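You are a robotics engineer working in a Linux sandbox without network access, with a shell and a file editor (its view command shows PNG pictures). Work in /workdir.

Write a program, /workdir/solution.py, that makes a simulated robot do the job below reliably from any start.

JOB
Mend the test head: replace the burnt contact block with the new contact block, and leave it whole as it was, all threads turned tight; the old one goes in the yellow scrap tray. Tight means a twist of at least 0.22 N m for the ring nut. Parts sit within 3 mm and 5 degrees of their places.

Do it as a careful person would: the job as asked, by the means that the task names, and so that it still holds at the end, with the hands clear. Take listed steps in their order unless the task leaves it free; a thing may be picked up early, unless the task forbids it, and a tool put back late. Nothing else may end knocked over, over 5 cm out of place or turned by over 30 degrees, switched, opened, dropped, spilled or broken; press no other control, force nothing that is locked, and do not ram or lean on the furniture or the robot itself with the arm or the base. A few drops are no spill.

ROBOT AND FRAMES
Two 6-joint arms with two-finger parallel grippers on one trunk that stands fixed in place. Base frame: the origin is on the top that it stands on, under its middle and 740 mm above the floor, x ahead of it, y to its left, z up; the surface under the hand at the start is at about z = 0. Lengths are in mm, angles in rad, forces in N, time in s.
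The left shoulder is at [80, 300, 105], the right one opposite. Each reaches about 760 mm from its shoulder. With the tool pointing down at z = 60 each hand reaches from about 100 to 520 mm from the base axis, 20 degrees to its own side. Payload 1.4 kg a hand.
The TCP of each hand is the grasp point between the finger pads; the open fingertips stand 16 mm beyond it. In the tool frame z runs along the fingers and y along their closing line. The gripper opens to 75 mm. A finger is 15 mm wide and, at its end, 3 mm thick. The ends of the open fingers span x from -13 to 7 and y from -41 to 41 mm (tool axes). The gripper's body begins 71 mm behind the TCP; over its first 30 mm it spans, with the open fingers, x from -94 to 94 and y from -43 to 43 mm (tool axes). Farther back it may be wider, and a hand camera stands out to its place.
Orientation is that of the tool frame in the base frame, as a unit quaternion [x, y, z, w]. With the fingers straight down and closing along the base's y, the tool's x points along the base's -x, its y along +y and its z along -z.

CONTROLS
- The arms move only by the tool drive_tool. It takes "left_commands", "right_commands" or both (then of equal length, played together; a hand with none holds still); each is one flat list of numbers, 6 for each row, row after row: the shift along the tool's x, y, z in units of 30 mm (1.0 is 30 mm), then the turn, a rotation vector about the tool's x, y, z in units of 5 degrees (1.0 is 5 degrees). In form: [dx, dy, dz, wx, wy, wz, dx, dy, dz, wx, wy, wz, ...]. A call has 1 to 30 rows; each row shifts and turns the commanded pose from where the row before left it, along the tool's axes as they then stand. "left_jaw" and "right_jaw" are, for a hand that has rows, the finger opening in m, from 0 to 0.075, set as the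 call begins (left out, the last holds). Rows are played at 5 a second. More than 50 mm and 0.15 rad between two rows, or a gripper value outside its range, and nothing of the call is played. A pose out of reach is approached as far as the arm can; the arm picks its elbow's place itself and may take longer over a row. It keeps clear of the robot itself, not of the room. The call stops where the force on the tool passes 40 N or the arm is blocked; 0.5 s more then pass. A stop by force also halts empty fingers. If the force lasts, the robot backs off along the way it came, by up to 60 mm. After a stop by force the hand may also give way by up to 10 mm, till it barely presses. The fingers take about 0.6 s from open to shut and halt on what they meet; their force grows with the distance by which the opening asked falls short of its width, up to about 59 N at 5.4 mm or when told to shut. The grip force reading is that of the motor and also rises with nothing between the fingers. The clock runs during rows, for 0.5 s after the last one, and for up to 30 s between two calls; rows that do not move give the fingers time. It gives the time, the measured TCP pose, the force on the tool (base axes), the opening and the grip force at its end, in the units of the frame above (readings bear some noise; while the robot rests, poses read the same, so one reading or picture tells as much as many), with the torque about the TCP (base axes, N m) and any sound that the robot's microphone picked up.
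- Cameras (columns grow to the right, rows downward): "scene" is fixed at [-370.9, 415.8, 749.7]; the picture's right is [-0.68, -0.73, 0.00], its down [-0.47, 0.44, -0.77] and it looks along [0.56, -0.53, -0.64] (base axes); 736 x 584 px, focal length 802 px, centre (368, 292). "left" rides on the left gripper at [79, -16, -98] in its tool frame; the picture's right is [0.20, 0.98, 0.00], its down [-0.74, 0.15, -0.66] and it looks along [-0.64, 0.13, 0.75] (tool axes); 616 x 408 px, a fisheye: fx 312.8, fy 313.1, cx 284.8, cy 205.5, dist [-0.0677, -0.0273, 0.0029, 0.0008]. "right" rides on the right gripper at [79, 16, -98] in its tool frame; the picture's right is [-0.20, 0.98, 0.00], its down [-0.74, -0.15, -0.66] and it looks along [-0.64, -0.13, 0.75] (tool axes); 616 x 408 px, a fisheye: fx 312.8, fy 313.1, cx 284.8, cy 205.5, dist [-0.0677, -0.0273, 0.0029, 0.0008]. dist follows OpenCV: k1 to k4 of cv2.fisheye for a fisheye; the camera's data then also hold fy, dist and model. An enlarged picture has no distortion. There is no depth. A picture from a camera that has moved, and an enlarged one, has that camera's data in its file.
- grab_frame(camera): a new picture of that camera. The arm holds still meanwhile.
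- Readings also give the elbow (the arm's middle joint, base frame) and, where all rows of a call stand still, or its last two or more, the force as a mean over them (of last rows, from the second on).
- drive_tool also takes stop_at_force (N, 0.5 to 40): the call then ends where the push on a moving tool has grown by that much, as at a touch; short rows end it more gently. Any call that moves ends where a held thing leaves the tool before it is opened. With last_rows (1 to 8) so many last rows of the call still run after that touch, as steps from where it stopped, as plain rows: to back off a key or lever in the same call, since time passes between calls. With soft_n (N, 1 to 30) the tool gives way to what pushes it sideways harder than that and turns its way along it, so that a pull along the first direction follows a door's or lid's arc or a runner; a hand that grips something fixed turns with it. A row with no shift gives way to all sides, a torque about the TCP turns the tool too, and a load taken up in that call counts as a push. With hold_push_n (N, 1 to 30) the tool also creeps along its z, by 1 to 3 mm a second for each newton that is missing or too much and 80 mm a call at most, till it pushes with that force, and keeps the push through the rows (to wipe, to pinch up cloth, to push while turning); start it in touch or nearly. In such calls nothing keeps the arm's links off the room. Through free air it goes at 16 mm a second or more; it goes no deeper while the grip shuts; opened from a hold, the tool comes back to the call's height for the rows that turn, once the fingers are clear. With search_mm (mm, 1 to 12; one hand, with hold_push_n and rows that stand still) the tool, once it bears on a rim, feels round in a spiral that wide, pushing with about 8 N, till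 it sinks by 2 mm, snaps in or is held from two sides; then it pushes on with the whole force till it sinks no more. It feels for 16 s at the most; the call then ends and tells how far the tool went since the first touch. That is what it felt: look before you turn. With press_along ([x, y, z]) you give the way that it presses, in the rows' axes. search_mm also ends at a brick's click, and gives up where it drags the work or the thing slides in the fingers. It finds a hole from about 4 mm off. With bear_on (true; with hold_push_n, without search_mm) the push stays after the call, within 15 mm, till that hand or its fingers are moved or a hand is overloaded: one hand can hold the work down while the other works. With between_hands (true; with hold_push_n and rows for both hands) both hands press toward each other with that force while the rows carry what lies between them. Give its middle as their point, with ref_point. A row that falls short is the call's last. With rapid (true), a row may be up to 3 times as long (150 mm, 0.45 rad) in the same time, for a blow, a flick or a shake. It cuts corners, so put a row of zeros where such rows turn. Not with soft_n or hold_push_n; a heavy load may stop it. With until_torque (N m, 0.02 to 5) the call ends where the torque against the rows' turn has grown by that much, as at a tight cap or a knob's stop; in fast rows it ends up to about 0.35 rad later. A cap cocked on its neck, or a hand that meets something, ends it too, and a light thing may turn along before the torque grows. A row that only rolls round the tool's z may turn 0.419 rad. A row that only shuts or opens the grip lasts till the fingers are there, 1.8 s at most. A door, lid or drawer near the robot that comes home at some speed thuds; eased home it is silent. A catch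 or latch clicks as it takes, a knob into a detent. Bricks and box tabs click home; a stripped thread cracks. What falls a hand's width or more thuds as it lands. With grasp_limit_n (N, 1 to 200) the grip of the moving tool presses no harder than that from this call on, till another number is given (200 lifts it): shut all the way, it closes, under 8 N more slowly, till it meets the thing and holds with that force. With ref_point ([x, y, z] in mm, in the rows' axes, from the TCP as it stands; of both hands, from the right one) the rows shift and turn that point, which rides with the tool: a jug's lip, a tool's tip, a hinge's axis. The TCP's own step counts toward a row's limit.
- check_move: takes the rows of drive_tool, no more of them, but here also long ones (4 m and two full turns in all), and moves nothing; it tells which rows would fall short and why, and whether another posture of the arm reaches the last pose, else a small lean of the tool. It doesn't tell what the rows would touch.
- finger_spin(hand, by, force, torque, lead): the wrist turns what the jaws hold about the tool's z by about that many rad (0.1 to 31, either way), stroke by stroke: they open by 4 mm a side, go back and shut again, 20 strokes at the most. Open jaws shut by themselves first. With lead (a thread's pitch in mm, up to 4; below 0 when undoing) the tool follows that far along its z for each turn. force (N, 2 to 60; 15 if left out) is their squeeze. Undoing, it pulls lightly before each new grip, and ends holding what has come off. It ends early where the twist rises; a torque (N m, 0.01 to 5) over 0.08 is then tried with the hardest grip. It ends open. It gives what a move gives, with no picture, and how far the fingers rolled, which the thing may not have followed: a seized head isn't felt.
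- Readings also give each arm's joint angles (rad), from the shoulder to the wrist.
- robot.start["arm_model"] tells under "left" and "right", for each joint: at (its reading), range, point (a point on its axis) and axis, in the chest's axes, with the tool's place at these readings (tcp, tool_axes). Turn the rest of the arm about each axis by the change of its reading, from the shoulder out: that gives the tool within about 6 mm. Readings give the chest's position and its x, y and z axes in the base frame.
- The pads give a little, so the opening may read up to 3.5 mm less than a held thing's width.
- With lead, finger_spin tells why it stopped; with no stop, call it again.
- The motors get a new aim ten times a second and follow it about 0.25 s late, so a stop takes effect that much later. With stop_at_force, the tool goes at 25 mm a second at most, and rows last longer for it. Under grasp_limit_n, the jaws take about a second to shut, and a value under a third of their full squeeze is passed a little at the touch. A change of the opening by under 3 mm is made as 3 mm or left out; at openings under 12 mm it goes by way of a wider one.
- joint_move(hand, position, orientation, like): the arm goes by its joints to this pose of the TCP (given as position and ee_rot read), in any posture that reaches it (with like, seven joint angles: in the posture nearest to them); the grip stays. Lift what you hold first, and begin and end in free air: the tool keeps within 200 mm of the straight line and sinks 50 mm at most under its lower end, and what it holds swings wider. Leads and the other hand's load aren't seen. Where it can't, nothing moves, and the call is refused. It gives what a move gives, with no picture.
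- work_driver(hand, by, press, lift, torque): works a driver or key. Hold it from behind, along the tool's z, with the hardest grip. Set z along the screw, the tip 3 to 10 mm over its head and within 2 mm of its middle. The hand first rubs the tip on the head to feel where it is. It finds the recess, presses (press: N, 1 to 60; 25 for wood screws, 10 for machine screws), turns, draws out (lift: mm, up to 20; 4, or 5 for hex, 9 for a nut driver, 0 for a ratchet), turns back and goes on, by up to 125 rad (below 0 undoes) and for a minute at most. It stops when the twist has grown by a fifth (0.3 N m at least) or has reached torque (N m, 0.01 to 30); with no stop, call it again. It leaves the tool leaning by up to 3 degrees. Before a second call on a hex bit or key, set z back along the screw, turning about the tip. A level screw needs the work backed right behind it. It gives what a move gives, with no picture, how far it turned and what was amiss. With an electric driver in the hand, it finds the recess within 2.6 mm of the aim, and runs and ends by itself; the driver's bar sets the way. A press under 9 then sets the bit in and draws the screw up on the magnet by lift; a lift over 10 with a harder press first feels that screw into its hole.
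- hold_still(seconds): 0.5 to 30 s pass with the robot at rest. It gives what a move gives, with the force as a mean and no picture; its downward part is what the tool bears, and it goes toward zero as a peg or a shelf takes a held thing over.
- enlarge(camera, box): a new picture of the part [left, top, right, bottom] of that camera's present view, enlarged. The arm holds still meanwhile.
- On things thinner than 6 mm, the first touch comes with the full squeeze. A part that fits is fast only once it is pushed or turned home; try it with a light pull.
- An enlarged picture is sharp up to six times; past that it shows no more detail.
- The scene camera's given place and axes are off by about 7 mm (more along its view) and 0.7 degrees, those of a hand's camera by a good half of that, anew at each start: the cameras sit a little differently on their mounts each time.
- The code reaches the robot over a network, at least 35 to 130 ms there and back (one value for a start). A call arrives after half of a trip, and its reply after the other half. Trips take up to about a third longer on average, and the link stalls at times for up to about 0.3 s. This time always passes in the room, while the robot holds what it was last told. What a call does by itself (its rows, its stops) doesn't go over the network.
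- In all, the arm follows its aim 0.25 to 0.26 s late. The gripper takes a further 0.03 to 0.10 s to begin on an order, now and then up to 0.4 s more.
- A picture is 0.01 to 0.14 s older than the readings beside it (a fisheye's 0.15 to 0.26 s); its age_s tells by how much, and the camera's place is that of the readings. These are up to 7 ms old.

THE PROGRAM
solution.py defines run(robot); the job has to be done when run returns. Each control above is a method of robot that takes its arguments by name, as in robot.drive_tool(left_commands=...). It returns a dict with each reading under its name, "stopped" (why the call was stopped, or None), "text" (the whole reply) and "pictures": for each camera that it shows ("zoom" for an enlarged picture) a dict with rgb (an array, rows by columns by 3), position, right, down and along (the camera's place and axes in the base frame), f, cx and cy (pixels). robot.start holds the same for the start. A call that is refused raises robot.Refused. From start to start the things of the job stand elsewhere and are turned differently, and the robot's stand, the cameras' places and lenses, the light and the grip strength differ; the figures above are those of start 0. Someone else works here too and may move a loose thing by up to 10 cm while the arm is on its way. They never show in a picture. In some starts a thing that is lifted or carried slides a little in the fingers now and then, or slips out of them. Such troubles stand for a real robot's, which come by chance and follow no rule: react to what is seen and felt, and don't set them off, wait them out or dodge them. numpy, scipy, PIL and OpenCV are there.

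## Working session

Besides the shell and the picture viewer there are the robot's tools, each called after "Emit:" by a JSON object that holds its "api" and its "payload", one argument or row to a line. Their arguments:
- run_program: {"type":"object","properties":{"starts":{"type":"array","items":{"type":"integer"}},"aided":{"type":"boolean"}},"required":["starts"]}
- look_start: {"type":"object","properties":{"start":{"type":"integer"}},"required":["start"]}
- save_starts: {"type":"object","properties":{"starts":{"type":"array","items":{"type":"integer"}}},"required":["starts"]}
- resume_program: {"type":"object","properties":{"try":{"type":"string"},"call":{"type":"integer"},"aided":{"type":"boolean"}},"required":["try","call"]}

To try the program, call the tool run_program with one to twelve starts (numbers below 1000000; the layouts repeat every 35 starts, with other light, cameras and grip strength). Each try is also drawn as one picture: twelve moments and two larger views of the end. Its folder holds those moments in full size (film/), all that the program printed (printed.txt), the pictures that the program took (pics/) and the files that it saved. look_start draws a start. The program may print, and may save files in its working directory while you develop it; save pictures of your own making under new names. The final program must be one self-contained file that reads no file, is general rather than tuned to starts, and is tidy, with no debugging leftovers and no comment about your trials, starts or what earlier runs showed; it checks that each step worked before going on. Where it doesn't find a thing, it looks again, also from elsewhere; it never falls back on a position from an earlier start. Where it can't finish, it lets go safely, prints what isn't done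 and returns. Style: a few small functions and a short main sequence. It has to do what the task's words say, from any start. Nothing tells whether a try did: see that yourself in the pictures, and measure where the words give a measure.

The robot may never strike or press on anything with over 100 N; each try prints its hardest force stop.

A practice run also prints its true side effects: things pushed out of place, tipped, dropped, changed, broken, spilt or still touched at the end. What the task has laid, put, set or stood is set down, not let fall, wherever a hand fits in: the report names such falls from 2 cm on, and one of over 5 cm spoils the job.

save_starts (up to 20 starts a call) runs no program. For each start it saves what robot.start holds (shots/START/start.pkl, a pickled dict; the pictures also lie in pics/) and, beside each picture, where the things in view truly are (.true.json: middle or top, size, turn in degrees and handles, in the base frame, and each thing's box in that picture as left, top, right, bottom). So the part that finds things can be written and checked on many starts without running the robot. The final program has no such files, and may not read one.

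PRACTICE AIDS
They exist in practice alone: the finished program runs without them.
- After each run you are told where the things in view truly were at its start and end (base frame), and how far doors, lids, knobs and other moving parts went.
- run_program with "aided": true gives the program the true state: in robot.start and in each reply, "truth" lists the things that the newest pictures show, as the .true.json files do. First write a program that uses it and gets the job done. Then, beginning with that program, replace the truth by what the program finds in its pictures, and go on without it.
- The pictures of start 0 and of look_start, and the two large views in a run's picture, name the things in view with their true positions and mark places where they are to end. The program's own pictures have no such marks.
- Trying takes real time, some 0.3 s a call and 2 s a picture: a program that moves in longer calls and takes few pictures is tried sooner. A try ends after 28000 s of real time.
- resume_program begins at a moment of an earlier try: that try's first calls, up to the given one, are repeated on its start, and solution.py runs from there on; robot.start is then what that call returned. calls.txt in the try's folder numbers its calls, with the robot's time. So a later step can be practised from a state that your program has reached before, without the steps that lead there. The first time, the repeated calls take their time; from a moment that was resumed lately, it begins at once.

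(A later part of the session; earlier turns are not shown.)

```bash
cd /workdir/dev; echo 9; sed -n '/== 5/,$p' ../runs/039_start9/log.txt | cut -c1-170 | head -30; grep -E "spot|lower" ../runs/039_start9/log.txt | cut -c1-140| head -20; echo 21; sed -n '/== 4/,$p' ../runs/039_start21/log.txt | cut -c1-170 | head -90
```

```text
9
[150 199] == 5 put on the new contact block (real 309s, checks 24)
[154 210]   travel left [230.4 330.1  92. ] y29.4 t1.0 miss [-2.8 -1.4 -3. ] cost 0.8 rank 0
[156 211]   spot new contact block True [235.5 310.6  -1. ] y-32.5 t0.7 m0.98 #19
[158 211]  grasp new contact block left [ 0.  -0.  18.5] y0.0 t0.0 clear 19
[160 217]   travel left [238.6 310.6  54.6] y-31.7 t0.6 miss [ 2.8 -1.6  2.1] cost 0.0 rank 0
[162 218]   spot new contact block True [238.8 316.1  -0.3] y-32.7 t0.2 m1.00 #20
[169 225]   shut 33.1
[169 225]   closed 33.1 [-0.5 -0.1 18. ] y0.3 t0.4
[173 226] INJECT new contact block [ 67.5 107.2  55.9] y12.5 t0.5
[174 233] TROUBLE the new contact block has left the fingers [0.6, 75.1]
[174 233] Trying again: the new contact block has left the fingers.
[178 236]   head [170.2 110.2  -0.2] y-2.3 t0.0 m0.79 #21 lean [0.7 4. ] 
[178 236]   spot new contact block True [263.1 240.8  -1.7] y10.2 t2.0 m0.98 #21
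[178 236] TROUBLE no hand can take the new contact block [54.5, 75.1]
[178 236] Trying again: no hand can take the new contact block.
[181 239]   spot new contact block True [263.3 240.8  -1.9] y10.5 t2.6 m0.99 #22
[181 239] TROUBLE no hand can take the new contact block [70.5, 75.1]
[181 239] Trying again: no hand can take the new contact block.
[184 242]   spot new contact block True [263.1 240.7  -1.5] y10.4 t2.2 m0.99 #23
[184 242] TROUBLE no hand can take the new contact block [75.1, 75.1]
[184 242] Trying again: no hand can take the new contact block.
[187 244]   spot new contact block True [263.2 240.9  -1.9] y10.4 t2.5 m1.00 #24
[187 244] TROUBLE no hand can take the new contact block [75.1, 75.1]
[187 244] Trying again: no hand can take the new contact block.
[190 247]   spot new contact block True [263.3 240.8  -1.7] y10.5 t2.5 m1.00 #25
[190 247] TROUBLE no hand can take the new contact block [75.1, 75.1]
[190 247] Trying again: no hand can take the new contact block.
[193 249]   spot new contact block True [263.  240.7  -1.5] y10.2 t1.8 m0.96 #26
[193 249] TROUBLE no hand can take the new contact block [75.1, 75.1]
[193 249] Trying again: no hand can take the new contact block.
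[42 49]   lower True [298.7 438.1  -2.8] y-179.7 t0.4 [-0.3, -0.5, -1.0]
[99 135]   lower True [178.8 537.8   3.9] y59.6 t0.6 [0.7, 0.5, 0.2]
[119 160]   lower True [260.2 238.8   0.4] y-30.1 t0.7 [0.8, -0.1, -0.7]
[139 182]   spot scrap tray True [163.2 -80.6   6.1] y86.5 t5.5 m0.71 #16
[145 194]   lower True [164.  -82.9  11.1] y-66.1 t5.0 [-0.8, 1.1, 0.2]
[150 199]   spot burnt contact block True [165.6 -81.3  10.5] y-66.8 t1.0 m0.90 #18
[156 211]   spot new contact block True [235.5 310.6  -1. ] y-32.5 t0.7 m0.98 #19
[162 218]   spot new contact block True [238.8 316.1  -0.3] y-32.7 t0.2 m1.00 #20
[178 236]   spot new contact block True [263.1 240.8  -1.7] y10.2 t2.0 m0.98 #21
[181 239]   spot new contact block True [263.3 240.8  -1.9] y10.5 t2.6 m0.99 #22
[184 242]   spot new contact block True [263.1 240.7  -1.5] y10.4 t2.2 m0.99 #23
[187 244]   spot new contact block True [263.2 240.9  -1.9] y10.4 t2.5 m1.00 #24
[190 247]   spot new contact block True [263.3 240.8  -1.7] y10.5 t2.5 m1.00 #25
[193 249]   spot new contact block True [263.  240.7  -1.5] y10.2 t1.8 m0.96 #26
[196 252]   spot new contact block True [263.  240.6  -1.3] y10.1 t1.5 m0.96 #27
[199 254]   spot new contact block True [263.1 240.7  -1.7] y10.0 t1.7 m0.98 #28
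[202 257]   spot new contact block True [263.2 240.9  -1.9] y10.2 t2.2 m1.00 #29
[205 259]   spot new contact block True [263.3 240.8  -1.9] y10.2 t2.2 m0.99 #30
[208 262]   spot new contact block True [263.2 240.9  -1.7] y10.5 t2.7 m1.00 #31
[211 264]   spot new contact block True [263.2 240.9  -1.7] y10.7 t2.9 m1.00 #32
21
[143 181] == 4 scrap the burnt contact block (real 283s, checks 21)
[146 183]  grasp burnt contact block right [ 0.   0.  18.5] y-0.0 t0.0 clear 52
[148 189]   travel right [ 181.9 -199.    98.9] y4.0 t0.8 miss [ 4.8 -1.4  2. ] cost 0.0 rank 0
[150 190]   head [ 176.3 -201.    -0.8] y4.1 t0.0 m0.91 #18 lean [-0.5  0. ] 
[157 197]   shut 33.1
[157 197]   closed 33.1 [-0.2  0.6 18.3] y0.1 t0.2
[159 197] INJECT burnt contact block [-1.1 -0.1 65.3] y0.1 t1.0
[160 201] TROUBLE the burnt contact block has left the fingers [74.9, 0.0]
[160 201] Trying again: the burnt contact block has left the fingers.
[164 205]   head [ 176.4 -201.1   -0.6] y4.0 t0.0 m0.95 #19 lean [-0.1  0.1] 
[164 205]   spot burnt contact block True [ 177.  -201.5   43. ] y5.5 t3.0 m0.69 #19
[166 205]  grasp burnt contact block right [ 0.2  0.1 18.5] y0.0 t0.0 clear 43
[168 237]   travel right [ 176.  -201.4  100. ] y4.9 t3.1 miss [-0.2 -0.6  3.4] cost 0.0 rank 0
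[170 238]   head [ 176.6 -200.5   -0.4] y3.9 t0.0 m0.97 #20 lean [-0.5  0.1] 
[170 238]   spot burnt contact block True [ 177.9 -195.5   46.3] y-84.3 t61.7 m0.77 #20
[171 238]  grasp burnt contact block right [-0.  -5.5 13.1] y90.0 t37.5 clear 76
[173 271]   travel right [ 188.  -195.7   94.2] y5.7 t23.3 miss [0.2 0.6 2.2] cost 0.0 rank 0
[175 272]   head [ 174.2 -202.6   -0.1] y3.9 t0.0 m0.96 #21 lean [ 1.  -0.1] 
[175 272]   spot burnt contact block True [ 181.9 -197.1   58.6] y-83.9 t92.5 m0.76 #21
[176 272]  grasp burnt contact block right [ 0.   7.8 10.5] y90.0 t60.0 clear 22
[178 284]   travel right [ 168.6 -197.6  101.3] y5.1 t31.4 miss [-1.9 -0.5  1.6] cost 0.0 rank 0
[180 285]   head [ 179.  -198.9    1.4] y3.0 t0.0 m0.97 #22 lean [-1.6  0.7] 
[180 285]   spot burnt contact block True [ 152.9 -196.3   77.7] y-86.0 t154.7 m0.79 #22
[181 285]  grasp burnt contact block right [0.  8.3 2.6] y90.0 t112.5 clear 1
[183 318]   travel right [ 144.9 -197.   112. ] y3.6 t42.1 miss [-0.9  0.2 -1.8] cost 0.0 rank 0
[185 319]   head [ 179.  -196.4    2.4] y3.0 t0.0 m0.92 #23 lean [-1.4  1.4] 
[185 319]   spot burnt contact block True [ 184.8 -197.8   49.6] y-174.8 t148.6 m0.81 #23
[185 319] TROUBLE the hand does not get at the burnt contact block [74.9, 54.0]
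[185 319] Trying again: the hand does not get at the burnt contact block.
[188 351]   head [ 179.2 -196.6    2.6] y2.8 t0.0 m0.94 #24 lean [-1.4  1.4] 
[188 351]   spot burnt contact block True [ 178.3 -197.7   40.3] y-177.3 t29.0 m0.86 #24
[191 383]  grasp burnt contact block right [ 4.5  0.  13.8] y180.0 t30.0 clear 53
[193 386]   travel right [ 182.2 -196.6   92.2] y2.5 t1.7 miss [ 1.2 -0.8  2.6] cost 0.0 rank 0
[195 388]   head [ 177.3 -201.8   -0.6] y3.9 t0.0 m0.96 #25 lean [-0.3 -0.1] 
[195 388]   spot burnt contact block True [ 177.4 -201.9   43.8] y4.5 t2.3 m0.68 #25
[197 388]  grasp burnt contact block right [ 4.7 -0.  18.9] y0.0 t30.0 clear 71
[199 421]   travel right [ 183.2 -202.6   96.9] y4.4 t27.6 miss [ 2.   1.2 -0. ] cost 0.0 rank 0
[201 422]   head [ 173.1 -202.1    0.4] y4.1 t0.0 m0.96 #26 lean [ 1.3 -0.1] 
[201 422]   spot burnt contact block True [ 181.1 -196.7   58.7] y-84.2 t91.3 m0.75 #26
[202 422]  grasp burnt contact block right [-0.   7.8 10.5] y90.0 t60.0 clear 24
[204 455]   travel right [ 167.1 -196.6  102.2] y5.7 t30.4 miss [-2.3 -1.2  2.5] cost 0.0 rank 0
[206 456]   head [ 179.  -199.     1.4] y3.1 t0.0 m0.95 #27 lean [-1.6  0.6] 
[206 456]   spot burnt contact block True [ 152.  -196.5   79.3] y94.8 t153.9 m0.77 #27
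[207 456]  grasp burnt contact block right [ 0.  -7.1  0.5] y-90.0 t127.5 clear 13
[209 488]   travel right [ 145.7 -194.3  117. ] y3.7 t26.4 miss [ 0.5 -2.5 -0.2] cost 0.0 rank 0
[211 489]   head [ 179.4 -198.     1.4] y3.2 t0.0 m0.92 #28 lean [-1.2  0.7] 
[211 489]   spot burnt contact block True [ 154.2 -194.6   78.6] y91.9 t155.0 m0.77 #28
[217 507]   shut 0.0
[218 509] TROUBLE the fingers did not close on the burnt contact block [74.9, 54.4]
[218 509] Trying again: the fingers did not close on the burnt contact block.
[221 511]   head [ 179.  -197.5    1.6] y3.0 t0.0 m0.90 #29 lean [-1.3  0.8] 
[221 511]   spot burnt contact block True [ 191.  -199.    45.5] y68.0 t150.6 m0.83 #29
[223 543]  grasp burnt contact block right [ 0.2 -3.9 -3.2] y-90.0 t157.5 clear 20
[225 547]   travel right [ 191.  -202.6   84.9] y28.9 t13.4 miss [0.3 2.3 0.3] cost 0.0 rank 0
[227 548]   head [ 176.3 -201.1   -1.4] y3.9 t0.0 m0.95 #30 lean [-0.  -0.4] 
[227 548]   spot burnt contact block True [ 176.5 -201.7   42.8] y4.9 t2.0 m0.75 #30
[228 548]  grasp burnt contact block right [ 0.1  0.1 18.9] y90.0 t0.0 clear 38
[230 582]   travel right [ 176.5 -200.    96.7] y94.9 t2.4 miss [ 1.9  0.7 -0.1] cost 0.0 rank 0
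[232 583]   head [ 181.  -196.2    0.5] y3.6 t0.0 m0.89 #31 lean [ 0.1 -0.4] 
[232 583]   spot burnt contact block True [ 181.  -194.1   46.4] y36.9 t66.5 m0.70 #31
[232 583] TROUBLE no hand can take the burnt contact block [74.9, 53.6]
[232 583] Trying again: no hand can take the burnt contact block.
[235 615]   head [ 180.8 -195.8    0.8] y3.8 t0.0 m0.87 #32 lean [ 0.2 -0.3] 
[235 615]   spot burnt contact block True [ 181.5 -193.1   43.8] y30.3 t65.6 m0.64 #32
[235 615] TROUBLE no hand can take the burnt contact block [74.9, 69.5]
[235 615] Trying again: no hand can take the burnt contact block.
[238 645]   head [ 180.8 -195.7    0.9] y3.9 t0.0 m0.89 #33 lean [ 0.2 -0.3] 
[238 645]   spot burnt contact block True [ 181.5 -193.8   44.7] y29.7 t66.0 m0.69 #33
[238 645] TROUBLE no hand can take the burnt contact block [74.9, 74.9]
[238 645] Trying again: no hand can take the burnt contact block.
[241 676]   head [ 180.8 -195.8    0.9] y3.8 t0.0 m0.90 #34 lean [ 0.2 -0.3] 
[241 676]   spot burnt contact block True [ 181.  -194.9   46.5] y30.7 t65.5 m0.64 #34
[241 676] TROUBLE no hand can take the burnt contact block [74.9, 74.9]
[241 676] Trying again: no hand can take the burnt contact block.
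[244 705]   head [ 180.7 -195.8    0.8] y3.8 t0.0 m0.90 #35 lean [ 0.2 -0.3] 
[244 705]   spot burnt contact block True [ 181.1 -194.5   45.6] y29.5 t65.6 m0.62 #35
[244 705] TROUBLE no hand can take the burnt contact block [74.9, 74.9]
[244 705] Trying again: no hand can take the burnt contact block.
[247 737]   head [ 180.7 -195.7    0.8] y3.8 t0.0 m0.90 #36 lean [ 0.2 -0.3] 
[247 737]   spot burnt contact block True [ 181.4 -193.6   44.4] y30.0 t65.7 m0.67 #36
[247 737] TROUBLE no hand can take the burnt contact block [74.9, 74.9]
[247 737] Trying again: no hand can take the burnt contact block.
[250 769]   head [ 180.7 -195.7    0.8] y3.8 t0.0 m0.90 #37 lean [ 0.2 -0.3] 
[250 769]   spot burnt contact block True [ 181.4 -193.6   44.4] y30.0 t66.4 m0.67 #37
[250 769] TROUBLE no hand can take the burnt contact block [74.9, 74.9]
[250 769] Trying again: no hand can take the burnt contact block.
[253 801]   head [ 180.8 -195.8    0.8] y3.8 t0.0 m0.90 #38 lean [ 0.3 -0.3] 
[253 801]   spot burnt contact block True [ 181.1 -194.9   46.2] y29.4 t65.7 m0.62 #38
[253 801] TROUBLE no hand can take the burnt contact block [74.9, 74.9]
[253 801] Trying again: no hand can take the burnt contact block.
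```

```bash
cd /workdir/dev; cat show.py; python3 show.py 039_start21 3 500 19 20 21 22 25 31; cp m.png m1.png; python3 show.py 039_start9 2 600 19 21
```

```text
"""show.py RUN cols width id...   draws the fits on the pictures"""
import sys,glob,pickle
from sol import *
def load(run): return pickle.load(open(glob.glob("/workdir/runs/"+(run if "_" in run else f"{int(run):03d}_*")+"/fits.pkl")[0],"rb"))
def view(p):
    v=View(dict(p['pic'],rgb=cv2.imdecode(p['png'],1)),p['gains']);v.pose=p["pose"];return v
def draw(v,pose,edges,im,col=(255,255,0),sc=1):
    for p in v.pixels(apply(pose,outline(v,pose,edges)[0])): cv2.circle(im,tuple(np.round(((p+.5)*sc-.5)*16).astype(int).tolist()),14,col,-1,cv2.LINE_AA,4)
def sheet(ims,cols,w,out='/workdir/dev/m.png'):
    ims=[cv2.resize(i,(w,int(i.shape[0]*w/i.shape[1])),interpolation=cv2.INTER_AREA) for i in ims]
    H=max(i.shape[0] for i in ims);M=np.zeros((H*((len(ims)+cols-1)//cols),w*cols,3),np.uint8)
    for k,i in enumerate(ims): M[k//cols*H:k//cols*H+i.shape[0],k%cols*w:k%cols*w+w]=i
    cv2.imwrite(out,M[...,::-1])
if __name__=='__main__':
    PICS,FITS=load(sys.argv[1]);ims=[]
    for i in map(int,sys.argv[4:]):
        v=view(PICS[i]);im=np.clip(v.image*1.15,0,255).astype(np.uint8);best={}
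        for f in FITS:
            k=f['edges'][0][1:]+(len(f['edges']),)
            if f['id']==i and f['match']>=best.get(k,{'match':-1})['match']: best[k]=f
        for f in best.values(): v.screens=f['screens'];draw(v,f['pose'],f['edges'],im,(255,255,0) if f['match']>.45 else (255,0,255))
        cv2.putText(im,f"#{i} "+' '.join(f"{f['match']:.2f}" for f in best.values()),(5,25),0,.8,(255,255,255),2);ims.append(im)
    sheet(ims,int(sys.argv[2]),int(sys.argv[3]))
```

View /workdir/dev/m1.png

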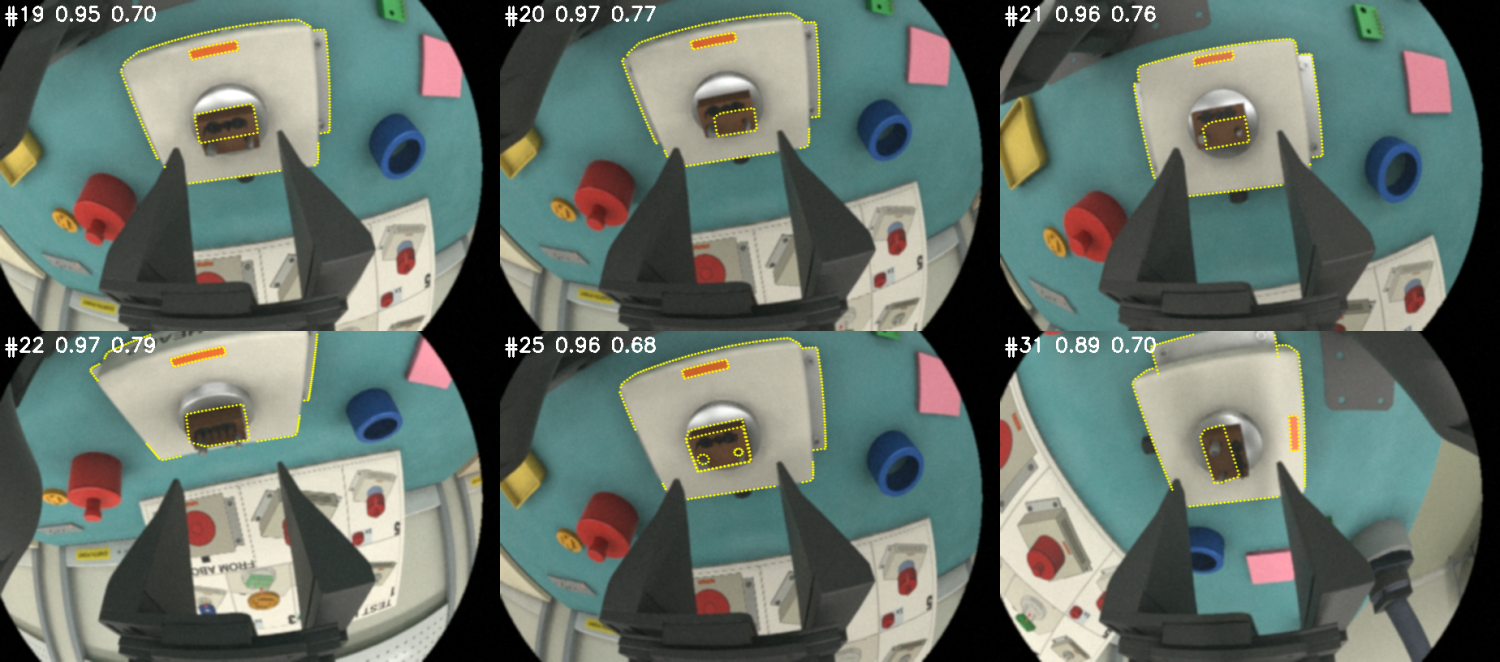

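View /workdir/dev/m.png

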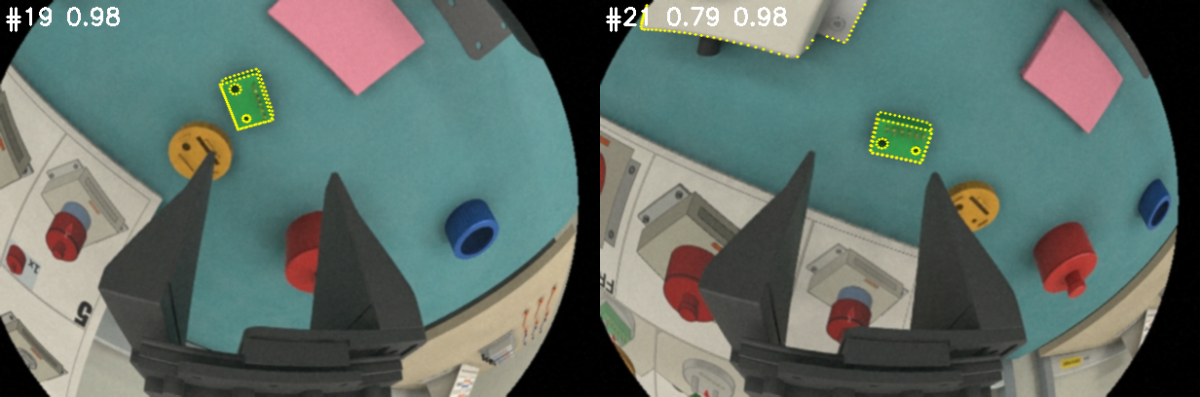

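```bash
cd /workdir/dev; echo 7; sed -n '/== 4/,/== 5/p' ../runs/039_start7/log.txt | cut -c1-150 | head -32; echo 16; sed -n '/INJECT ring/,$p' ../runs/039_start16/log.txt | grep -v "stops so far" | cut -c1-170 | head -50
```

```text
7
[123 170] == 4 scrap the burnt contact block (real 272s, checks 18)
[126 179]   travel left [252.6 430.4 135.6] y34.4 t0.9 miss [-2.4  1.1  0.6] cost 0.4 rank 0
[129 180]  grasp burnt contact block right [-0.  -0.  18.5] y-0.0 t0.0 clear 102
[131 187]   travel right [161.   72.3 104.1] y-2.2 t0.5 miss [-0.2  1.   2.6] cost 0.0 rank 0
[133 188]   head [170.7 100.8   4.6] y2.7 t0.0 m1.00 #15 lean [ 1.9 -0.9] 
[139 194]   shut 48.0
[140 195] TROUBLE the fingers did not close on the burnt contact block [62.5, 54.0]
[140 195] Trying again: the fingers did not close on the burnt contact block.
[144 199]  grasp burnt contact block right [-0.   0.  18.5] y180.0 t0.0 clear 59
[147 208]   travel right [171.3  97.  105.4] y-177.5 t0.4 miss [-0.4 -3.8  3.3] cost 0.0 rank 0
[149 209]   head [170.8 104.2   3.3] y2.8 t0.0 m0.94 #16 lean [ 1.9 -0. ] 
[156 216]   shut 48.0
[157 217] TROUBLE the fingers did not close on the burnt contact block [62.5, 54.0]
[157 217] Trying again: the fingers did not close on the burnt contact block.
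[161 220]  grasp burnt contact block right [ 0.  -0.  18.5] y0.0 t0.0 clear 97
[164 230]   travel right [167.  103.3 106.3] y3.0 t1.2 miss [-3.8  0.6  5.6] cost 0.0 rank 0
[166 231]   head [173.3 100.4   4.7] y2.7 t0.0 m0.94 #17 lean [ 1.8 -1. ] 
[173 238]   shut 33.2
[173 238]   closed 33.2 [ 0.5 -0.2 20. ] y0.2 t0.2
[176 245]   travel right [ 178.4 -154.9   75.3] y32.9 t0.7 miss [ 2.5 -2.5  1.3] cost 0.2 rank 0
[178 246]   grip [-1.4 -0.2 20.6] y-1.0 t1.4 m1.00 #18
[178 246]   spot scrap tray True [ 181.5 -166.4    1.8] y-104.9 t2.4 m0.88 #18
[180 249]   travel right [ 181.6 -170.1   57.4] y17.4 t4.1 miss [-0.7  3.1  1. ] cost 0.2 rank 0
[182 250]   grip [-1.  -0.4 20.5] y-0.9 t1.7 m1.00 #19
[184 253]   lower True [ 181.2 -167.1    4.5] y17.2 t2.3 [-0.3, 0.1, -0.7]
[189 258]   spot burnt contact block True [ 179.9 -167.7    4.2] y17.5 t0.9 m1.00 #20
[189 258] == 5 put on the new contact block (real 386s, checks 33)
16
[286 397] INJECT ring nut [-0.1 -1.3 73.1] y-165.3 t0.5
[287 403] TROUBLE the ring nut has left the fingers [0.0, 62.4]
[287 403] Trying again: the ring nut has left the fingers.
[291 407]   head [ 173.  -111.2    7.1] y-2.3 t0.0 m0.79 #36 lean [-1.  -1.7] 
[291 407]   spot ring nut True [ 172.4 -110.8   49.3] y-168.0 t0.4 m0.63 #36
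[294 417]  grasp ring nut left [ 0. -0. 27.] y-165.0 t0.0 clear 61
[297 427]   travel left [ 173.3 -111.2  118.5] y26.7 t0.8 miss [0.4 0.9 7.2] cost 0.0 rank 0
[299 428]   head [ 172.3 -107.1    6.7] y-2.5 t0.0 m0.90 #37 lean [-0.7 -2.2] 
[299 428]   spot ring nut True [ 172.5 -106.9   48.8] y-168.0 t0.4 m0.65 #37
[305 440]   shut 57.1
[305 440]   closed 57.1 [-0.7  0.3 26.2] y-165.0 t0.7
[308 444]   travel left [ 174.1 -106.8  118.3] y27.4 t0.7 miss [1.2 0.7 1.4] cost 0.7 rank 0
[310 445]   grip [-0.9 -0.8 25.6] y-165.0 t0.2 m0.92 #38
[310 445]   head [ 172.  -107.4    7. ] y-2.5 t0.0 m0.96 #38 lean [-0.6 -2.2] held [ 1.5 -0.4 85.7] y-165.1 t0.4 F0.2
[313 448]   grip [-0.9 -0.6 25.6] y-165.0 t0.4 m0.73 #39
[313 448]   head [ 173.2 -107.5    7. ] y-2.4 t0.0 m0.96 #39 lean [-0.6 -2. ] held [-2.  -0.6 80.2] y-165.1 t1.6 F0.1
[316 452]   grip [-1.2 -0.5 25.5] y-165.0 t0.5 m0.68 #40
[316 452]   head [ 172.8 -107.6    7.1] y-2.4 t0.0 m0.95 #40 lean [-0.9 -1.9] held [ 1.  -0.5 59.1] y-164.9 t0.4 F0.9
[317 454]   lower True [ 172.8 -107.5   49.5] y-167.5 t0.4 [-0.4, 2.7, -1.5]
[319 454]   strokes [-21.6  47.1]
[320 456]   roll -52 False [ 174.  -108.7   73.3] y-22.9 t1.0 [-0.6, 2.4, 2.5] [0.4, -0.08, 0.04]
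[325 462]   shut 57.1
[325 462]   closed 57.1 [-0.3  0.2 70.5] y47.0 t0.1
[326 464]   roll -69 False [ 173.6 -108.8   75.5] y-22.6 t1.8 [0.6, -1.4, 5.7] [0.57, -0.1, 0.06]
[328 466]    stop: stopped in row 3 (left hand): the force on the tool passed its limit at 40 N (the readings are from after the stop); the commanded pose is n
[332 471]   shut 57.1
[332 471]   closed 57.1 [-0.2  0.9 69.6] y47.2 t0.2
[333 474]   roll -69 False [ 174.2 -108.9   74.4] y-23.2 t2.2 [-0.1, 1.7, 3.6] [0.48, -0.13, 0.05]
[339 480]   shut 57.1
[339 480]   closed 57.1 [-0.7  0.3 71.9] y47.6 t0.0
[340 482]   roll -69 False [ 173.2 -108.7   76.9] y-23.1 t1.7 [-0.5, 0.6, 5.0] [0.56, -0.13, 0.06]
[345 488]   shut 57.1
[345 488]   closed 57.1 [-0.5  0.5 70.2] y47.4 t0.3
[346 490]   roll -69 False [ 173.6 -109.2   75.4] y-23.2 t1.6 [0.7, 0.4, 2.2] [0.0, -0.07, 0.06]
[351 496]   shut 57.1
[351 496]   closed 57.1 [ 0.   0.5 69.5] y47.3 t0.1
[352 499]   roll -69 False [ 173.2 -108.7   74.1] y-23.0 t1.8 [0.6, 0.6, 4.9] [0.35, -0.11, 0.06]
[354 501]    stop: stopped in row 3 (left hand): the force on the tool passed its limit at 40 N (the readings are from after the stop); the commanded pose is n
[357 505]   shut 56.9
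[357 505]   closed 56.9 [-0.4  0.7 69.1] y47.2 t0.3
[358 508]   roll -69 False [ 173.1 -108.9   73.8] y-23.3 t1.9 [-1.7, 3.5, 3.0] [-0.1, -0.06, 0.06]
[364 514]   shut 56.6
[364 514]   closed 56.6 [-0.6 -0.4 72.7] y47.2 t0.0
[365 517]   roll -69 False [ 173.  -108.1   78. ] y-23.2 t1.4 [-0.4, -1.7, 3.4] [0.2, -0.22, 0.04]
[374 526]   shut 57.1
[374 526]   closed 57.1 [-0.   0.  66.2] y38.4 t0.2
[375 527]   roll -60 False [ 172.6 -108.2   71.4] y-22.8 t0.9 [-1.2, 0.9, 4.3] [0.47, -0.08, 0.01]
[381 534]   shut 57.1
[381 534]   closed 57.1 [-0.5 -0.5 71.8] y38.5 t0.2
[382 536]   roll -60 False [ 172.4 -108.4   76.8] y-22.7 t1.8 [0.8, -1.2, 6.2] [0.37, 0.03, 0.06]
```

```bash
cd /workdir/dev; echo 12; sed -n '/INJECT ring/,/== 3/p' ../runs/039_start12/log.txt | cut -c1-150 | head -60;  sed -n '/== 8/,$p' ../runs/039_start12/log.txt | cut -c1-150 | head -22; echo 0; sed -n '/== 7/,/== 8/p' ../runs/039_start0/log.txt | grep -vE "grip|head \[|odd"| cut -c1-150 | head -50
```

```text
12
[127 152] INJECT ring nut [ 87.7 161.5  40.2] y96.1 t0.6
[128 160] TROUBLE the ring nut has left the fingers [0.0, 75.0]
[128 160] Trying again: the ring nut has left the fingers.
[132 163]   spot ring nut True [249.4 286.5  60.6] y-16.5 t144.6 m0.91 #12
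[134 170]   travel left [253.8 431.5 135.1] y34.6 t0.5 miss [-0.8  0.9  0.1] cost 1.1 rank 0
[135 170]  grasp ring nut right [ 4.5  7.7 16.8] y60.0 t97.5 clear 65
[138 179]   travel right [245.1 271.1  97.4] y70.2 t49.5 miss [ 8.6 -0.2  6.4] cost 0.0 rank 0
[140 180]   head [174.7 209.1   0.6] y4.3 t0.0 m0.00 #13 lean [0. 0.] 
[140 180]   spot ring nut False [249.4 286.5  60.6] y-16.5 t144.6 m0.91 #13
[140 180] TROUBLE the ring nut is no longer there [54.1, 75.0]
[140 180] Trying again: the ring nut is no longer there.
[143 187]   head [174.7 209.1   0.6] y4.3 t0.0 m0.00 #14 lean [0. 0.] 
[143 187]   spot ring nut False [249.4 286.5  60.6] y-16.5 t144.6 m0.00 #14
[146 202]   travel right [ 253.9 -430.7  129.9] y-34.1 t0.5 miss [-1.2 -1.7 -5.1] cost 0.7 rank 0
[148 205]   travel left [252.9 288.4 133.5] y15.2 t0.5 miss [ 3.9 -0.9  2.9] cost 2.9 rank 0
[150 206]   head [174.7 209.1   0.6] y4.3 t0.0 m0.60 #15 lean [-1.8  4.4] 
[150 206]   spot ring nut True [227.2 296.1  42.3] y30.0 t140.2 m0.90 #15
[152 208]  grasp ring nut left [ 3.6  6.2 12.5] y-120.0 t127.5 clear 33
[154 214]   travel left [223.2 278.9  73.5] y-96.3 t12.9 miss [3.7 2.2 2.2] cost 0.0 rank 0
[156 215]   head [174.7 209.1   0.6] y4.3 t0.0 m0.49 #16 lean [-1.8  4.4] 
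[156 215]   spot ring nut True [223.  314.9  40.9] y32.7 t142.4 m0.90 #16
[163 222]   shut 56.5
[163 222]   closed 56.5 [-1.7  9.4 10.6] y-124.9 t127.1
[167 235]   travel left [197.9 546.5  73.8] y117.1 t56.2 miss [4.2 1.6 4. ] cost 8.5 rank 0
[169 236]   grip [3.3 4.7 7.8] y-124.6 t129.8 m0.64 #17
[171 240]   lower True [197.7 543.8  21.3] y-120.0 t67.7 [0.3, -1.0, 0.8]
[176 244]   spot ring nut False [197.7 543.8  21.3] y-120.0 t67.7 m0.00 #18
[178 250]   travel left [199.2 544.1 119.3] y60.5 t0.7 miss [1.  1.2 3. ] cost 0.8 rank 0
[180 251]   spot ring nut True [186.9 533.6  32. ] y-148.5 t88.4 m1.00 #19
[181 251]  grasp ring nut left [ 0.   8.7 20.3] y-90.0 t75.0 clear 126
[183 258]   travel left [176.1 551.3  78.7] y120.8 t13.0 miss [0.1 0.2 2.6] cost 0.0 rank 0
[185 259]   spot ring nut True [192.8 538.9  36. ] y-148.6 t88.5 m0.96 #20
[192 265]   shut 56.6
[192 265]   closed 56.6 [ 0.3  6.9 19.6] y-90.1 t74.8
[195 271]   travel left [198.3 539.6  65.6] y89.8 t54.6 miss [ 3.2 -1.7  3.1] cost 7.2 rank 0
[197 272]   grip [ 0.2  6.7 20.6] y-90.4 t75.1 m0.97 #21
[199 275]   lower False [207.1 551.   -2.5] y-179.8 t17.4 [0.5, 0.0, 4.3]
[199 275] TROUBLE nothing was felt under the ring nut [56.6, 75.0]
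[199 275] Trying again: nothing was felt under the ring nut.
[201 277]   travel left [194.7 532.2  51.7] y88.3 t52.9 miss [-13.6  -4.7   0.5] cost 7.2 rank 0
[203 278]   grip [ 0.1  6.5 20.3] y-90.6 t75.2 m0.98 #22
[205 282]   lower True [206.5 549.9  -1.3] y179.6 t18.2 [0.6, 0.3, -0.3]
[209 286]   spot ring nut False [206.5 549.9  -1.3] y179.6 t18.2 m0.00 #23
[211 289]   travel left [206.7 547.7  98.5] y59.5 t0.6 miss [-1.7  1.3  4.8] cost 0.5 rank 0
[213 290]   spot ring nut True [205.6 555.    3.8] y179.4 t1.2 m0.94 #24
[214 290]  grasp ring nut left [ 0.  0. 27.] y165.0 t0.0 clear 140
[216 295]   travel left [207.4 556.4  64. ] y-15.3 t0.6 miss [ 1.  -2.1 -1.8] cost 0.0 rank 0
[218 296]   spot ring nut True [200.4 552.6   0.7] y179.4 t1.2 m0.98 #25
[225 303]   shut 56.6
[225 303]   closed 56.6 [ 0.1  0.2 26. ] y165.0 t0.4
[228 310]   travel left [220.9 383.6  60.3] y44.8 t0.7 miss [ 3.3 -1.9  3.7] cost 3.6 rank 0
[230 310]   grip [ 0.1 -0.  26.2] y165.0 t0.4 m0.91 #26
[232 313]   lower True [220.6 379.9   9.8] y-120.0 t0.7 [0.6, -0.5, 0.1]
[234 316] == 3 take off the guide plate (real 519s, checks 33)
[495 680] == 8 put on the dust hood (real 1114s, checks 72)
[497 684]   travel left [279.9  78.9  98.1] y-45.2 t1.0 miss [ 1.3 -0.4  5.7] cost 0.6 rank 0
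[499 685]   spot dust hood True [277.7  72.3   0.8] y-120.4 t0.6 m0.96 #56
[502 687]  grasp dust hood left [ 0.  0. 63.] y-15.0 t0.0 clear 147
[504 692]   travel left [278.6  72.7  95.1] y-135.3 t0.4 miss [-1.1 -0.9 -3.7] cost 0.0 rank 0
[506 693]   spot dust hood True [278.5  81.2  -2.5] y-120.4 t0.3 m0.93 #57
[514 702]   shut 0.0
[515 703] TROUBLE the fingers did not close on the dust hood [54.4, 75.0]
[515 703] Trying again: the fingers did not close on the dust hood.
[518 705]   spot dust hood True [341.6  84.1  -2.2] y-120.4 t0.2 m0.98 #58
[521 707]  grasp dust hood left [-0.  0. 63.] y-15.0 t0.0 clear 208
[523 710]   travel left [340.   83.7  97.9] y-135.5 t0.6 miss [1.1 0.9 2.2] cost 0.0 rank 0
[525 711]   spot dust hood True [340.9  77.9  -4.2] y-120.4 t0.8 m0.85 #59
[533 720]   shut 20.6
[533 720]   closed 20.6 [ 0.4  1.  61.5] y-14.6 t0.3
[536 728]   travel left [178.5 202.9 149.1] y-11.0 t1.0 miss [3.1 3.8 2.1] cost 1.9 rank 0
[538 730]   grip [-1.2  0.6 61.2] y-14.6 t0.1 m1.00 #60
[538 730]   head [171.9 209.7   0.6] y4.4 t0.0 m0.91 #60 lean [-0.6  3.4] held [ 5.7 -8.6 87.3] y-0.9 t1.6 F0.2
[541 733]   grip [-1.1  0.5 61. ] y-14.6 t0.3 m1.00 #61
[541 733]   head [176.4 210.9   0.6] y4.6 t0.0 m0.96 #61 lean [-2.1  4.7] held [-4.3  2.1 76.1] y0.7 t2.0 F-0.5
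[544 736]   grip [-1.4  0.7 61.1] y-14.6 t0.2 m1.00 #62
[544 736]   head [175.9 209.5   1. ] y4.6 t0.0 m0.96 #62 lean [-2.1  4.8] held [ 1.5  1.7 62.1] y0.1 t0.4 F-0.8
0
[304 423] == 7 put on the ring nut (real 720s, checks 56)
[306 429]   travel right [239.  -40.7 101.7] y55.1 t0.7 miss [ 0.6 -0.3  4.9] cost 0.4 rank 0
[308 430]   spot ring nut True [243.4 -42.3   0.3] y90.1 t0.7 m0.95 #37
[311 432]  grasp ring nut right [ 0. -0. 27.] y30.0 t0.0 clear 98
[313 436]   travel right [244.3 -42.   62. ] y119.7 t0.6 miss [-0.3  1.3 -0.3] cost 0.0 rank 0
[315 437]   spot ring nut True [238.6 -40.7   0.8] y90.1 t0.4 m0.87 #38
[320 442]   shut 57.4
[320 442]   closed 57.4 [ 0.1  0.4 25.9] y29.9 t0.2
[323 450]   travel right [119.  -29.9 113.4] y29.6 t0.9 miss [ 4.5 -1.7  3.3] cost 0.3 rank 0
[332 460]   lower True [109.1 -31.1  46.9] y-0.3 t0.5 [-0.6, 0.0, -1.3]
[335 460]   strokes [-39.  201.6]
[336 462]   roll -69 False [110.8 -31.4  75.3] y-38.4 t0.8 [1.3, -1.4, 5.3] [0.03, -0.11, 0.03]
[342 470]   shut 56.6
[342 470]   closed 56.6 [-1.3 -2.8 64.4] y122.8 t1.1
[343 475]   roll -162 False [108.4 -29.3  72.4] y-38.2 t0.5 [0.8, 1.1, 7.2] [-0.45, 0.19, 0.04]
[357 489]   shut 56.2
[357 489]   closed 56.2 [-2.1 -1.8 59.6] y121.2 t1.0
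[358 493]   roll -160 False [108.4 -29.5  68. ] y-38.6 t0.2 [1.2, 1.3, 6.5] [-0.32, -0.06, 0.02]
[372 507]   shut 57.0
[372 507]   closed 57.0 [-1.8 -0.7 68.9] y111.1 t0.8
[373 511]   roll -150 False [110.2 -30.5  77. ] y-38.6 t0.4 [1.6, -0.7, 7.2] [-0.02, -0.17, 0.09]
[378 517]   shut 57.4
[378 517]   closed 57.4 [-1.5 -1.7 69.9] y111.7 t0.4
[379 522]   roll -151 False [109.6 -30.2  77.6] y-38.2 t0.9 [-0.2, -0.4, 7.8] [-0.22, -0.05, 0.09]
[385 530]   shut 56.6
[385 530]   closed 56.6 [-1.7 -2.3 69.2] y111.6 t0.5
[386 535]   roll -151 False [108.7 -29.8  77.1] y-38.1 t1.0 [-0.4, -0.3, 7.6] [0.05, -0.17, 0.04]
[392 542]   shut 57.4
[392 542]   closed 57.4 [-1.9 -1.4 69.9] y111.6 t0.5
[393 546]   roll -151 False [109.7 -30.3  78.4] y-38.7 t0.5 [0.6, 0.5, 6.9] [-0.23, 0.06, 0.03]
[397 551]   shut 57.4
[397 551]   closed 57.4 [-2.5 -2.1 68.7] y111.9 t0.4
[398 555]    stop: stopped in row 11 (right hand): the torque grew by the amount asked; the commanded pose is now the measured one
[398 555]   roll -151 True [109.  -31.4  73.8] y13.6 t1.2 [-0.2, -0.8, 0.4] [-0.2, 0.02, -0.18]
[401 559]   shut 57.4
[401 559]   closed 57.4 [-2.5 -1.1 69.5] y104.5 t0.2
[409 568]   tighten True idle 0.04 [107.7 -31.7  73.3] y90.5 t0.7 [-0.1, 0.1, 0.44]
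[413 572]  seat ok ring nut [ 0.  -0.  -0.1] y-0.0 t0.2 m0.57 #42
[413 572] == 8 put on the dust hood (real 963s, checks 65)
```

```bash
cd /workdir/dev; sed -n '325,331p;352,356p' ../runs/039_start16/calls.txt | cut -c1-420; ls ../runs/039_start16 ../runs/039_start16/film | head -40; for d in ../runs/03[0-9]_*; do sed -n '/== 4/,/== 5/p' $d/log.txt 2>/dev/null | grep -m1 -A1 "shut" | tr '\n' ' ' | awk '{print $4, $0}' | sed 's/\[[0-9]* [0-9]*\]//g' | cut -c1-80; done | awk '{ if ($1>40) bad++; else if ($1>0) {ok++} } END {print ok, bad}'; grep -l "passed its limit" ../runs/0[2-3]*/log.txt
```

```text
325 461.6 s drive_tool
326 463.8 s drive_tool
327 465.0 s drive_tool
328 466.1 s drive_tool
329 468.0 s drive_tool
330 468.8 s drive_tool
331 469.6 s drive_tool
352 498.6 s drive_tool
353 499.7 s drive_tool
354 500.8 s drive_tool
355 502.8 s drive_tool
356 503.6 s drive_tool
../runs/039_start16:
calls.txt
cp0.pkl
cp1.pkl
cp2.pkl
cp3.pkl
cp4.pkl
cp5.pkl
cp6.pkl
cp7.pkl
cp8.pkl
cp9.pkl
film
film.png
fits.pkl
log.txt
pics
printed.txt
solution.py

../runs/039_start16/film:
00_0s.png
01_21s.png
02_60s.png
03_83s.png
04_122s.png
05_155s.png
06_225s.png
07_284s.png
08_396s.png
09_488s.png
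10_634s.png
11_671s.png
38 5
../runs/039_start16/log.txt
```

View /workdir/runs/039_start16/film/09_488s.png

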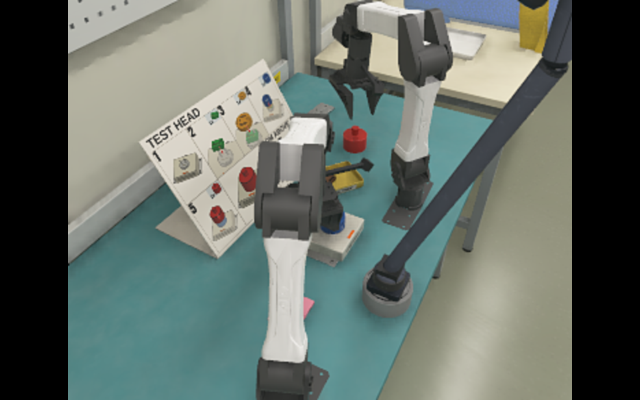

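```bash
cd /workdir/dev; for d in ../runs/03[0-9]_*; do x=$(sed -n '/== 4/,/== 5/p' $d/log.txt 2>/dev/null | grep -m1 -A1 "shut" | sed 's/\[[0-9]* [0-9]*\]//' | tr '\n' ' ' | cut -c1-70); [ -n "$x" ] && echo "$(basename $d) $x"; done | awk '{$1=$1};1' | cut -c1-70 | column -c 200; grep "stop: stopped in row 3" ../runs/039_start16/log.txt
```

```text
[328 466]    stop: stopped in row 3 (left hand): the force on the tool passed its limit at 40 N (the readings are from after the stop); the commanded pose is n
[354 501]    stop: stopped in row 3 (left hand): the force on the tool passed its limit at 40 N (the readings are from after the stop); the commanded pose is n
[434 602]    stop: stopped in row 3 (left hand): the torque grew by the amount asked; the commanded pose is now the measured onebash: column: command not found
```

```bash
cd /workdir/dev; for d in ../runs/03[0-9]_*; do x=$(sed -n '/== 4/,/== 5/p' $d/log.txt 2>/dev/null | grep -m1 -A1 "shut" | sed 's/\[[0-9]* [0-9]*\]//' | tr '\n' ' ' | awk '{$1=$1};1' | cut -c1-48); [ -n "$x" ] && echo "$(basename $d | sed s/_start/:/) $x"; done | sed 's/shut //; s/closed [0-9.]* //' | paste - - - | cut -c1-190
cat > ../solution.py <<'F'
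import numpy as np
def run(robot):
    s=robot.start
    def show(r): print(r['left_position'],r['left_ft_force'],r['left_moment'],r['left_width'],r['left_joint angles'],r.get('stopped'))
    show(s)
    for i in range(8):
        r=robot.drive_tool(left_commands=[0,0,-.0011,0,0,-1.72]+[0]*6); show(r)
        if i in (3,7): robot.grab_frame(camera='scene');robot.grab_frame(camera='left')
F
```

```text
032:10 23.4 [ 0.1 -0.3 19.2] y-90.0 t0	032:11 48.1 TROUBLE the fingers did not close on t	032:12 33.3 [-1.1 0. 18.3] y-0.1 t0.2
032:17 48.1 TROUBLE the fingers did not close on t	032:24 33.3 [ 0.2 -0.5 18. ] y0.2 t0.3	032:29 33.0 [-0.8 -0.1 18.1] y0.5 t0.3
032:33 48.1 TROUBLE the fingers did not close on t	032:4 33.2 [ 0.4 -0. 17.4] y-0.0 t0.0	032:5 33.3 [ 0.3 -0.1 21.1] y179.9 t0
032:6 33.1 [-0.1 0.6 17.9] y0.0 t0.1	032:7 48.0 TROUBLE the fingers did not close on t	032:9 23.2 [-0.4 -0.1 17.7] y-90.0 t0
034:15 23.0 [-0.6 1.1 19.2] y-90.1 t0.	034:18 23.4 [ 1. 1.5 17.8] y-90.0 t0.4	034:19 23.2 [-1.4 0.5 18.5] y-90.1 t0.
034:22 23.2 [ 0.6 -0.1 20. ] y90.1 t0.	034:28 33.0 [ 0.4 1.2 18.8] y0.0 t0.3	034:3 33.2 [-0.5 1.1 21. ] y-179.9 t0
034:32 33.4 [ 1.2 0.7 20.3] y179.9 t0.	038:14 33.1 [ 0. 0.5 18. ] y-0.2 t0.3	038:15 23.4 [-0.2 -0.3 21.1] y-90.0 t0
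038:19 33.4 [-0.8 -1.1 20.6] y-179.9 t	038:2 33.2 [-0.5 -0.4 20. ] y0.0 t0.3	038:20 33.1 [-0.7 1.3 19. ] y-179.7 t0
038:22 23.2 [ 0.3 -0.2 19.7] y89.9 t0.	038:23 33.3 [-0.9 -0.2 19.3] y0.2 t0.4	038:26 33.2 [ 0. 1.9 19.2] y0.1 t0.4
038:28 33.2 [ 0.5 1.4 20. ] y-0.3 t0.5	038:3 33.2 [-1.2 1.5 22.4] y-179.8 t0	038:31 23.3 [-0.1 0.5 19.4] y-90.1 t0.
038:35 23.4 [-0.9 -1.4 18.2] y90.1 t0.	039:0 23.3 [ 0.6 -1.3 19.5] y90.3 t0.	039:11 33.2 [-0.3 0.1 18.6] y-0.1 t0.3
039:12 33.3 [-0.5 0.6 20.7] y-0.1 t0.2	039:16 23.5 [ 0.2 -0.7 18.5] y90.0 t0.	039:17 33.2 [ 0.1 0.7 19.4] y-0.1 t0.0
039:21 33.1 [-0.2 0.6 18.3] y0.1 t0.2	039:25 33.3 [ 1. 0.2 20.1] y179.9 t0.3	039:26 33.2 [-0.3 2.3 19.3] y0.0 t0.7
039:29 33.0 [-0.6 -0.3 19.6] y0.0 t0.3	039:5 33.0 [-0.3 -0.5 18.6] y180.0 t0	039:7 48.0 TROUBLE the fingers did not close on t
039:9 23.2 [-0.1 0.4 18.1] y-90.0 t0.		
```

Emit:
{"api": "resume_program", "payload": {
  "try": "039_start16",
  "call": 327
}}

```text
start 16: the program ran to its end; ended at 473 s after 12 calls; force stops 0; side effects: none; picture: runs/040_start16/film.png
truly, at the start (base frame, mm): new contact block middle [12.0, 100.0, 10.0], turned 53.0 degrees; dust hood middle [175.0, -100.0, 66.0], turned -90.0 degrees; yellow scrap tray top [256.0, -282.0, 4.0], turned -128.0 degrees; yellow scrap tray middle [256.0, -282.0, 11.0], turned -128.0 degrees; leaflet middle [455.0, -138.0, 133.0], turned -93.0 degrees; nest plate middle [455.0, -540.0, 9.0], turned -95.0 degrees; antistatic pad middle [155.0, 120.0, 4.0], turned -90.0 degrees
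truly, at the end (base frame, mm): new contact block middle [175.0, -100.0, 54.0], turned -89.0 degrees; guide plate middle [175.0, -100.0, 62.0], turned -89.0 degrees; dust hood middle [280.0, -453.0, 32.0], turned -152.0 degrees; ring nut middle [175.0, -100.0, 57.0], turned 112.0 degrees; burnt contact block middle [271.0, -273.0, 14.0], turned -95.0 degrees; yellow scrap tray top [256.0, -282.0, 4.0], turned -128.0 degrees; yellow scrap tray middle [256.0, -282.0, 11.0], turned -128.0 degrees; antistatic pad middle [155.0, 120.0, 4.0], turned -90.0 degrees; nest plate middle [455.0, -540.0, 9.0], turned -95.0 degrees; leaflet middle [455.0, -138.0, 133.0], turned -93.0 degrees
[173.6, -110.8, 74.3] [0.0, 1.6, 0.9] [0.01, 0.04, 0.03] 74.9 [1.22, 0.677, 0.0, 1.115, 1.276, 1.553, 0.808] None
[171.9, -110.9, 64.2] [-0.1, -0.4, 0.5] [0.01, -0.02, -0.02] 74.9 [1.215, 0.684, 0.0, 1.147, 1.265, 1.553, 0.939] None
[171.3, -108.9, 58.3] [-0.1, -1.6, 0.5] [0.0, 0.01, 0.02] 74.9 [1.206, 0.667, 0.0, 1.201, 1.243, 1.552, 1.08] None
[172.1, -110.3, 60.5] [1.2, -1.9, -0.3] [-0.01, 0.01, -0.04] 74.9 [1.199, 0.637, 0.0, 1.241, 1.225, 1.553, 1.229] None
[171.6, -109.7, 58.8] [0.0, 0.1, -0.5] [0.0, -0.04, -0.01] 74.9 [1.196, 0.611, 0.0, 1.292, 1.204, 1.552, 1.368] None
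[171.9, -110.8, 59.5] [0.4, -2.1, -0.9] [0.02, 0.03, 0.02] 74.9 [1.194, 0.585, 0.0, 1.332, 1.187, 1.552, 1.518] None
[172.4, -109.7, 60.0] [-0.1, -1.6, 0.3] [0.0, -0.01, -0.02] 74.9 [1.192, 0.555, 0.0, 1.377, 1.175, 1.552, 1.669] None
[173.0, -110.1, 58.8] [0.5, -1.4, 0.1] [-0.01, 0.02, -0.03] 74.9 [1.194, 0.532, 0.0, 1.417, 1.157, 1.552, 1.819] None
[174.8, -110.2, 59.9] [2.2, -1.4, 0.2] [0.01, -0.01, 0.01] 74.9 [1.196, 0.506, 0.0, 1.456, 1.143, 1.552, 1.977] None
```

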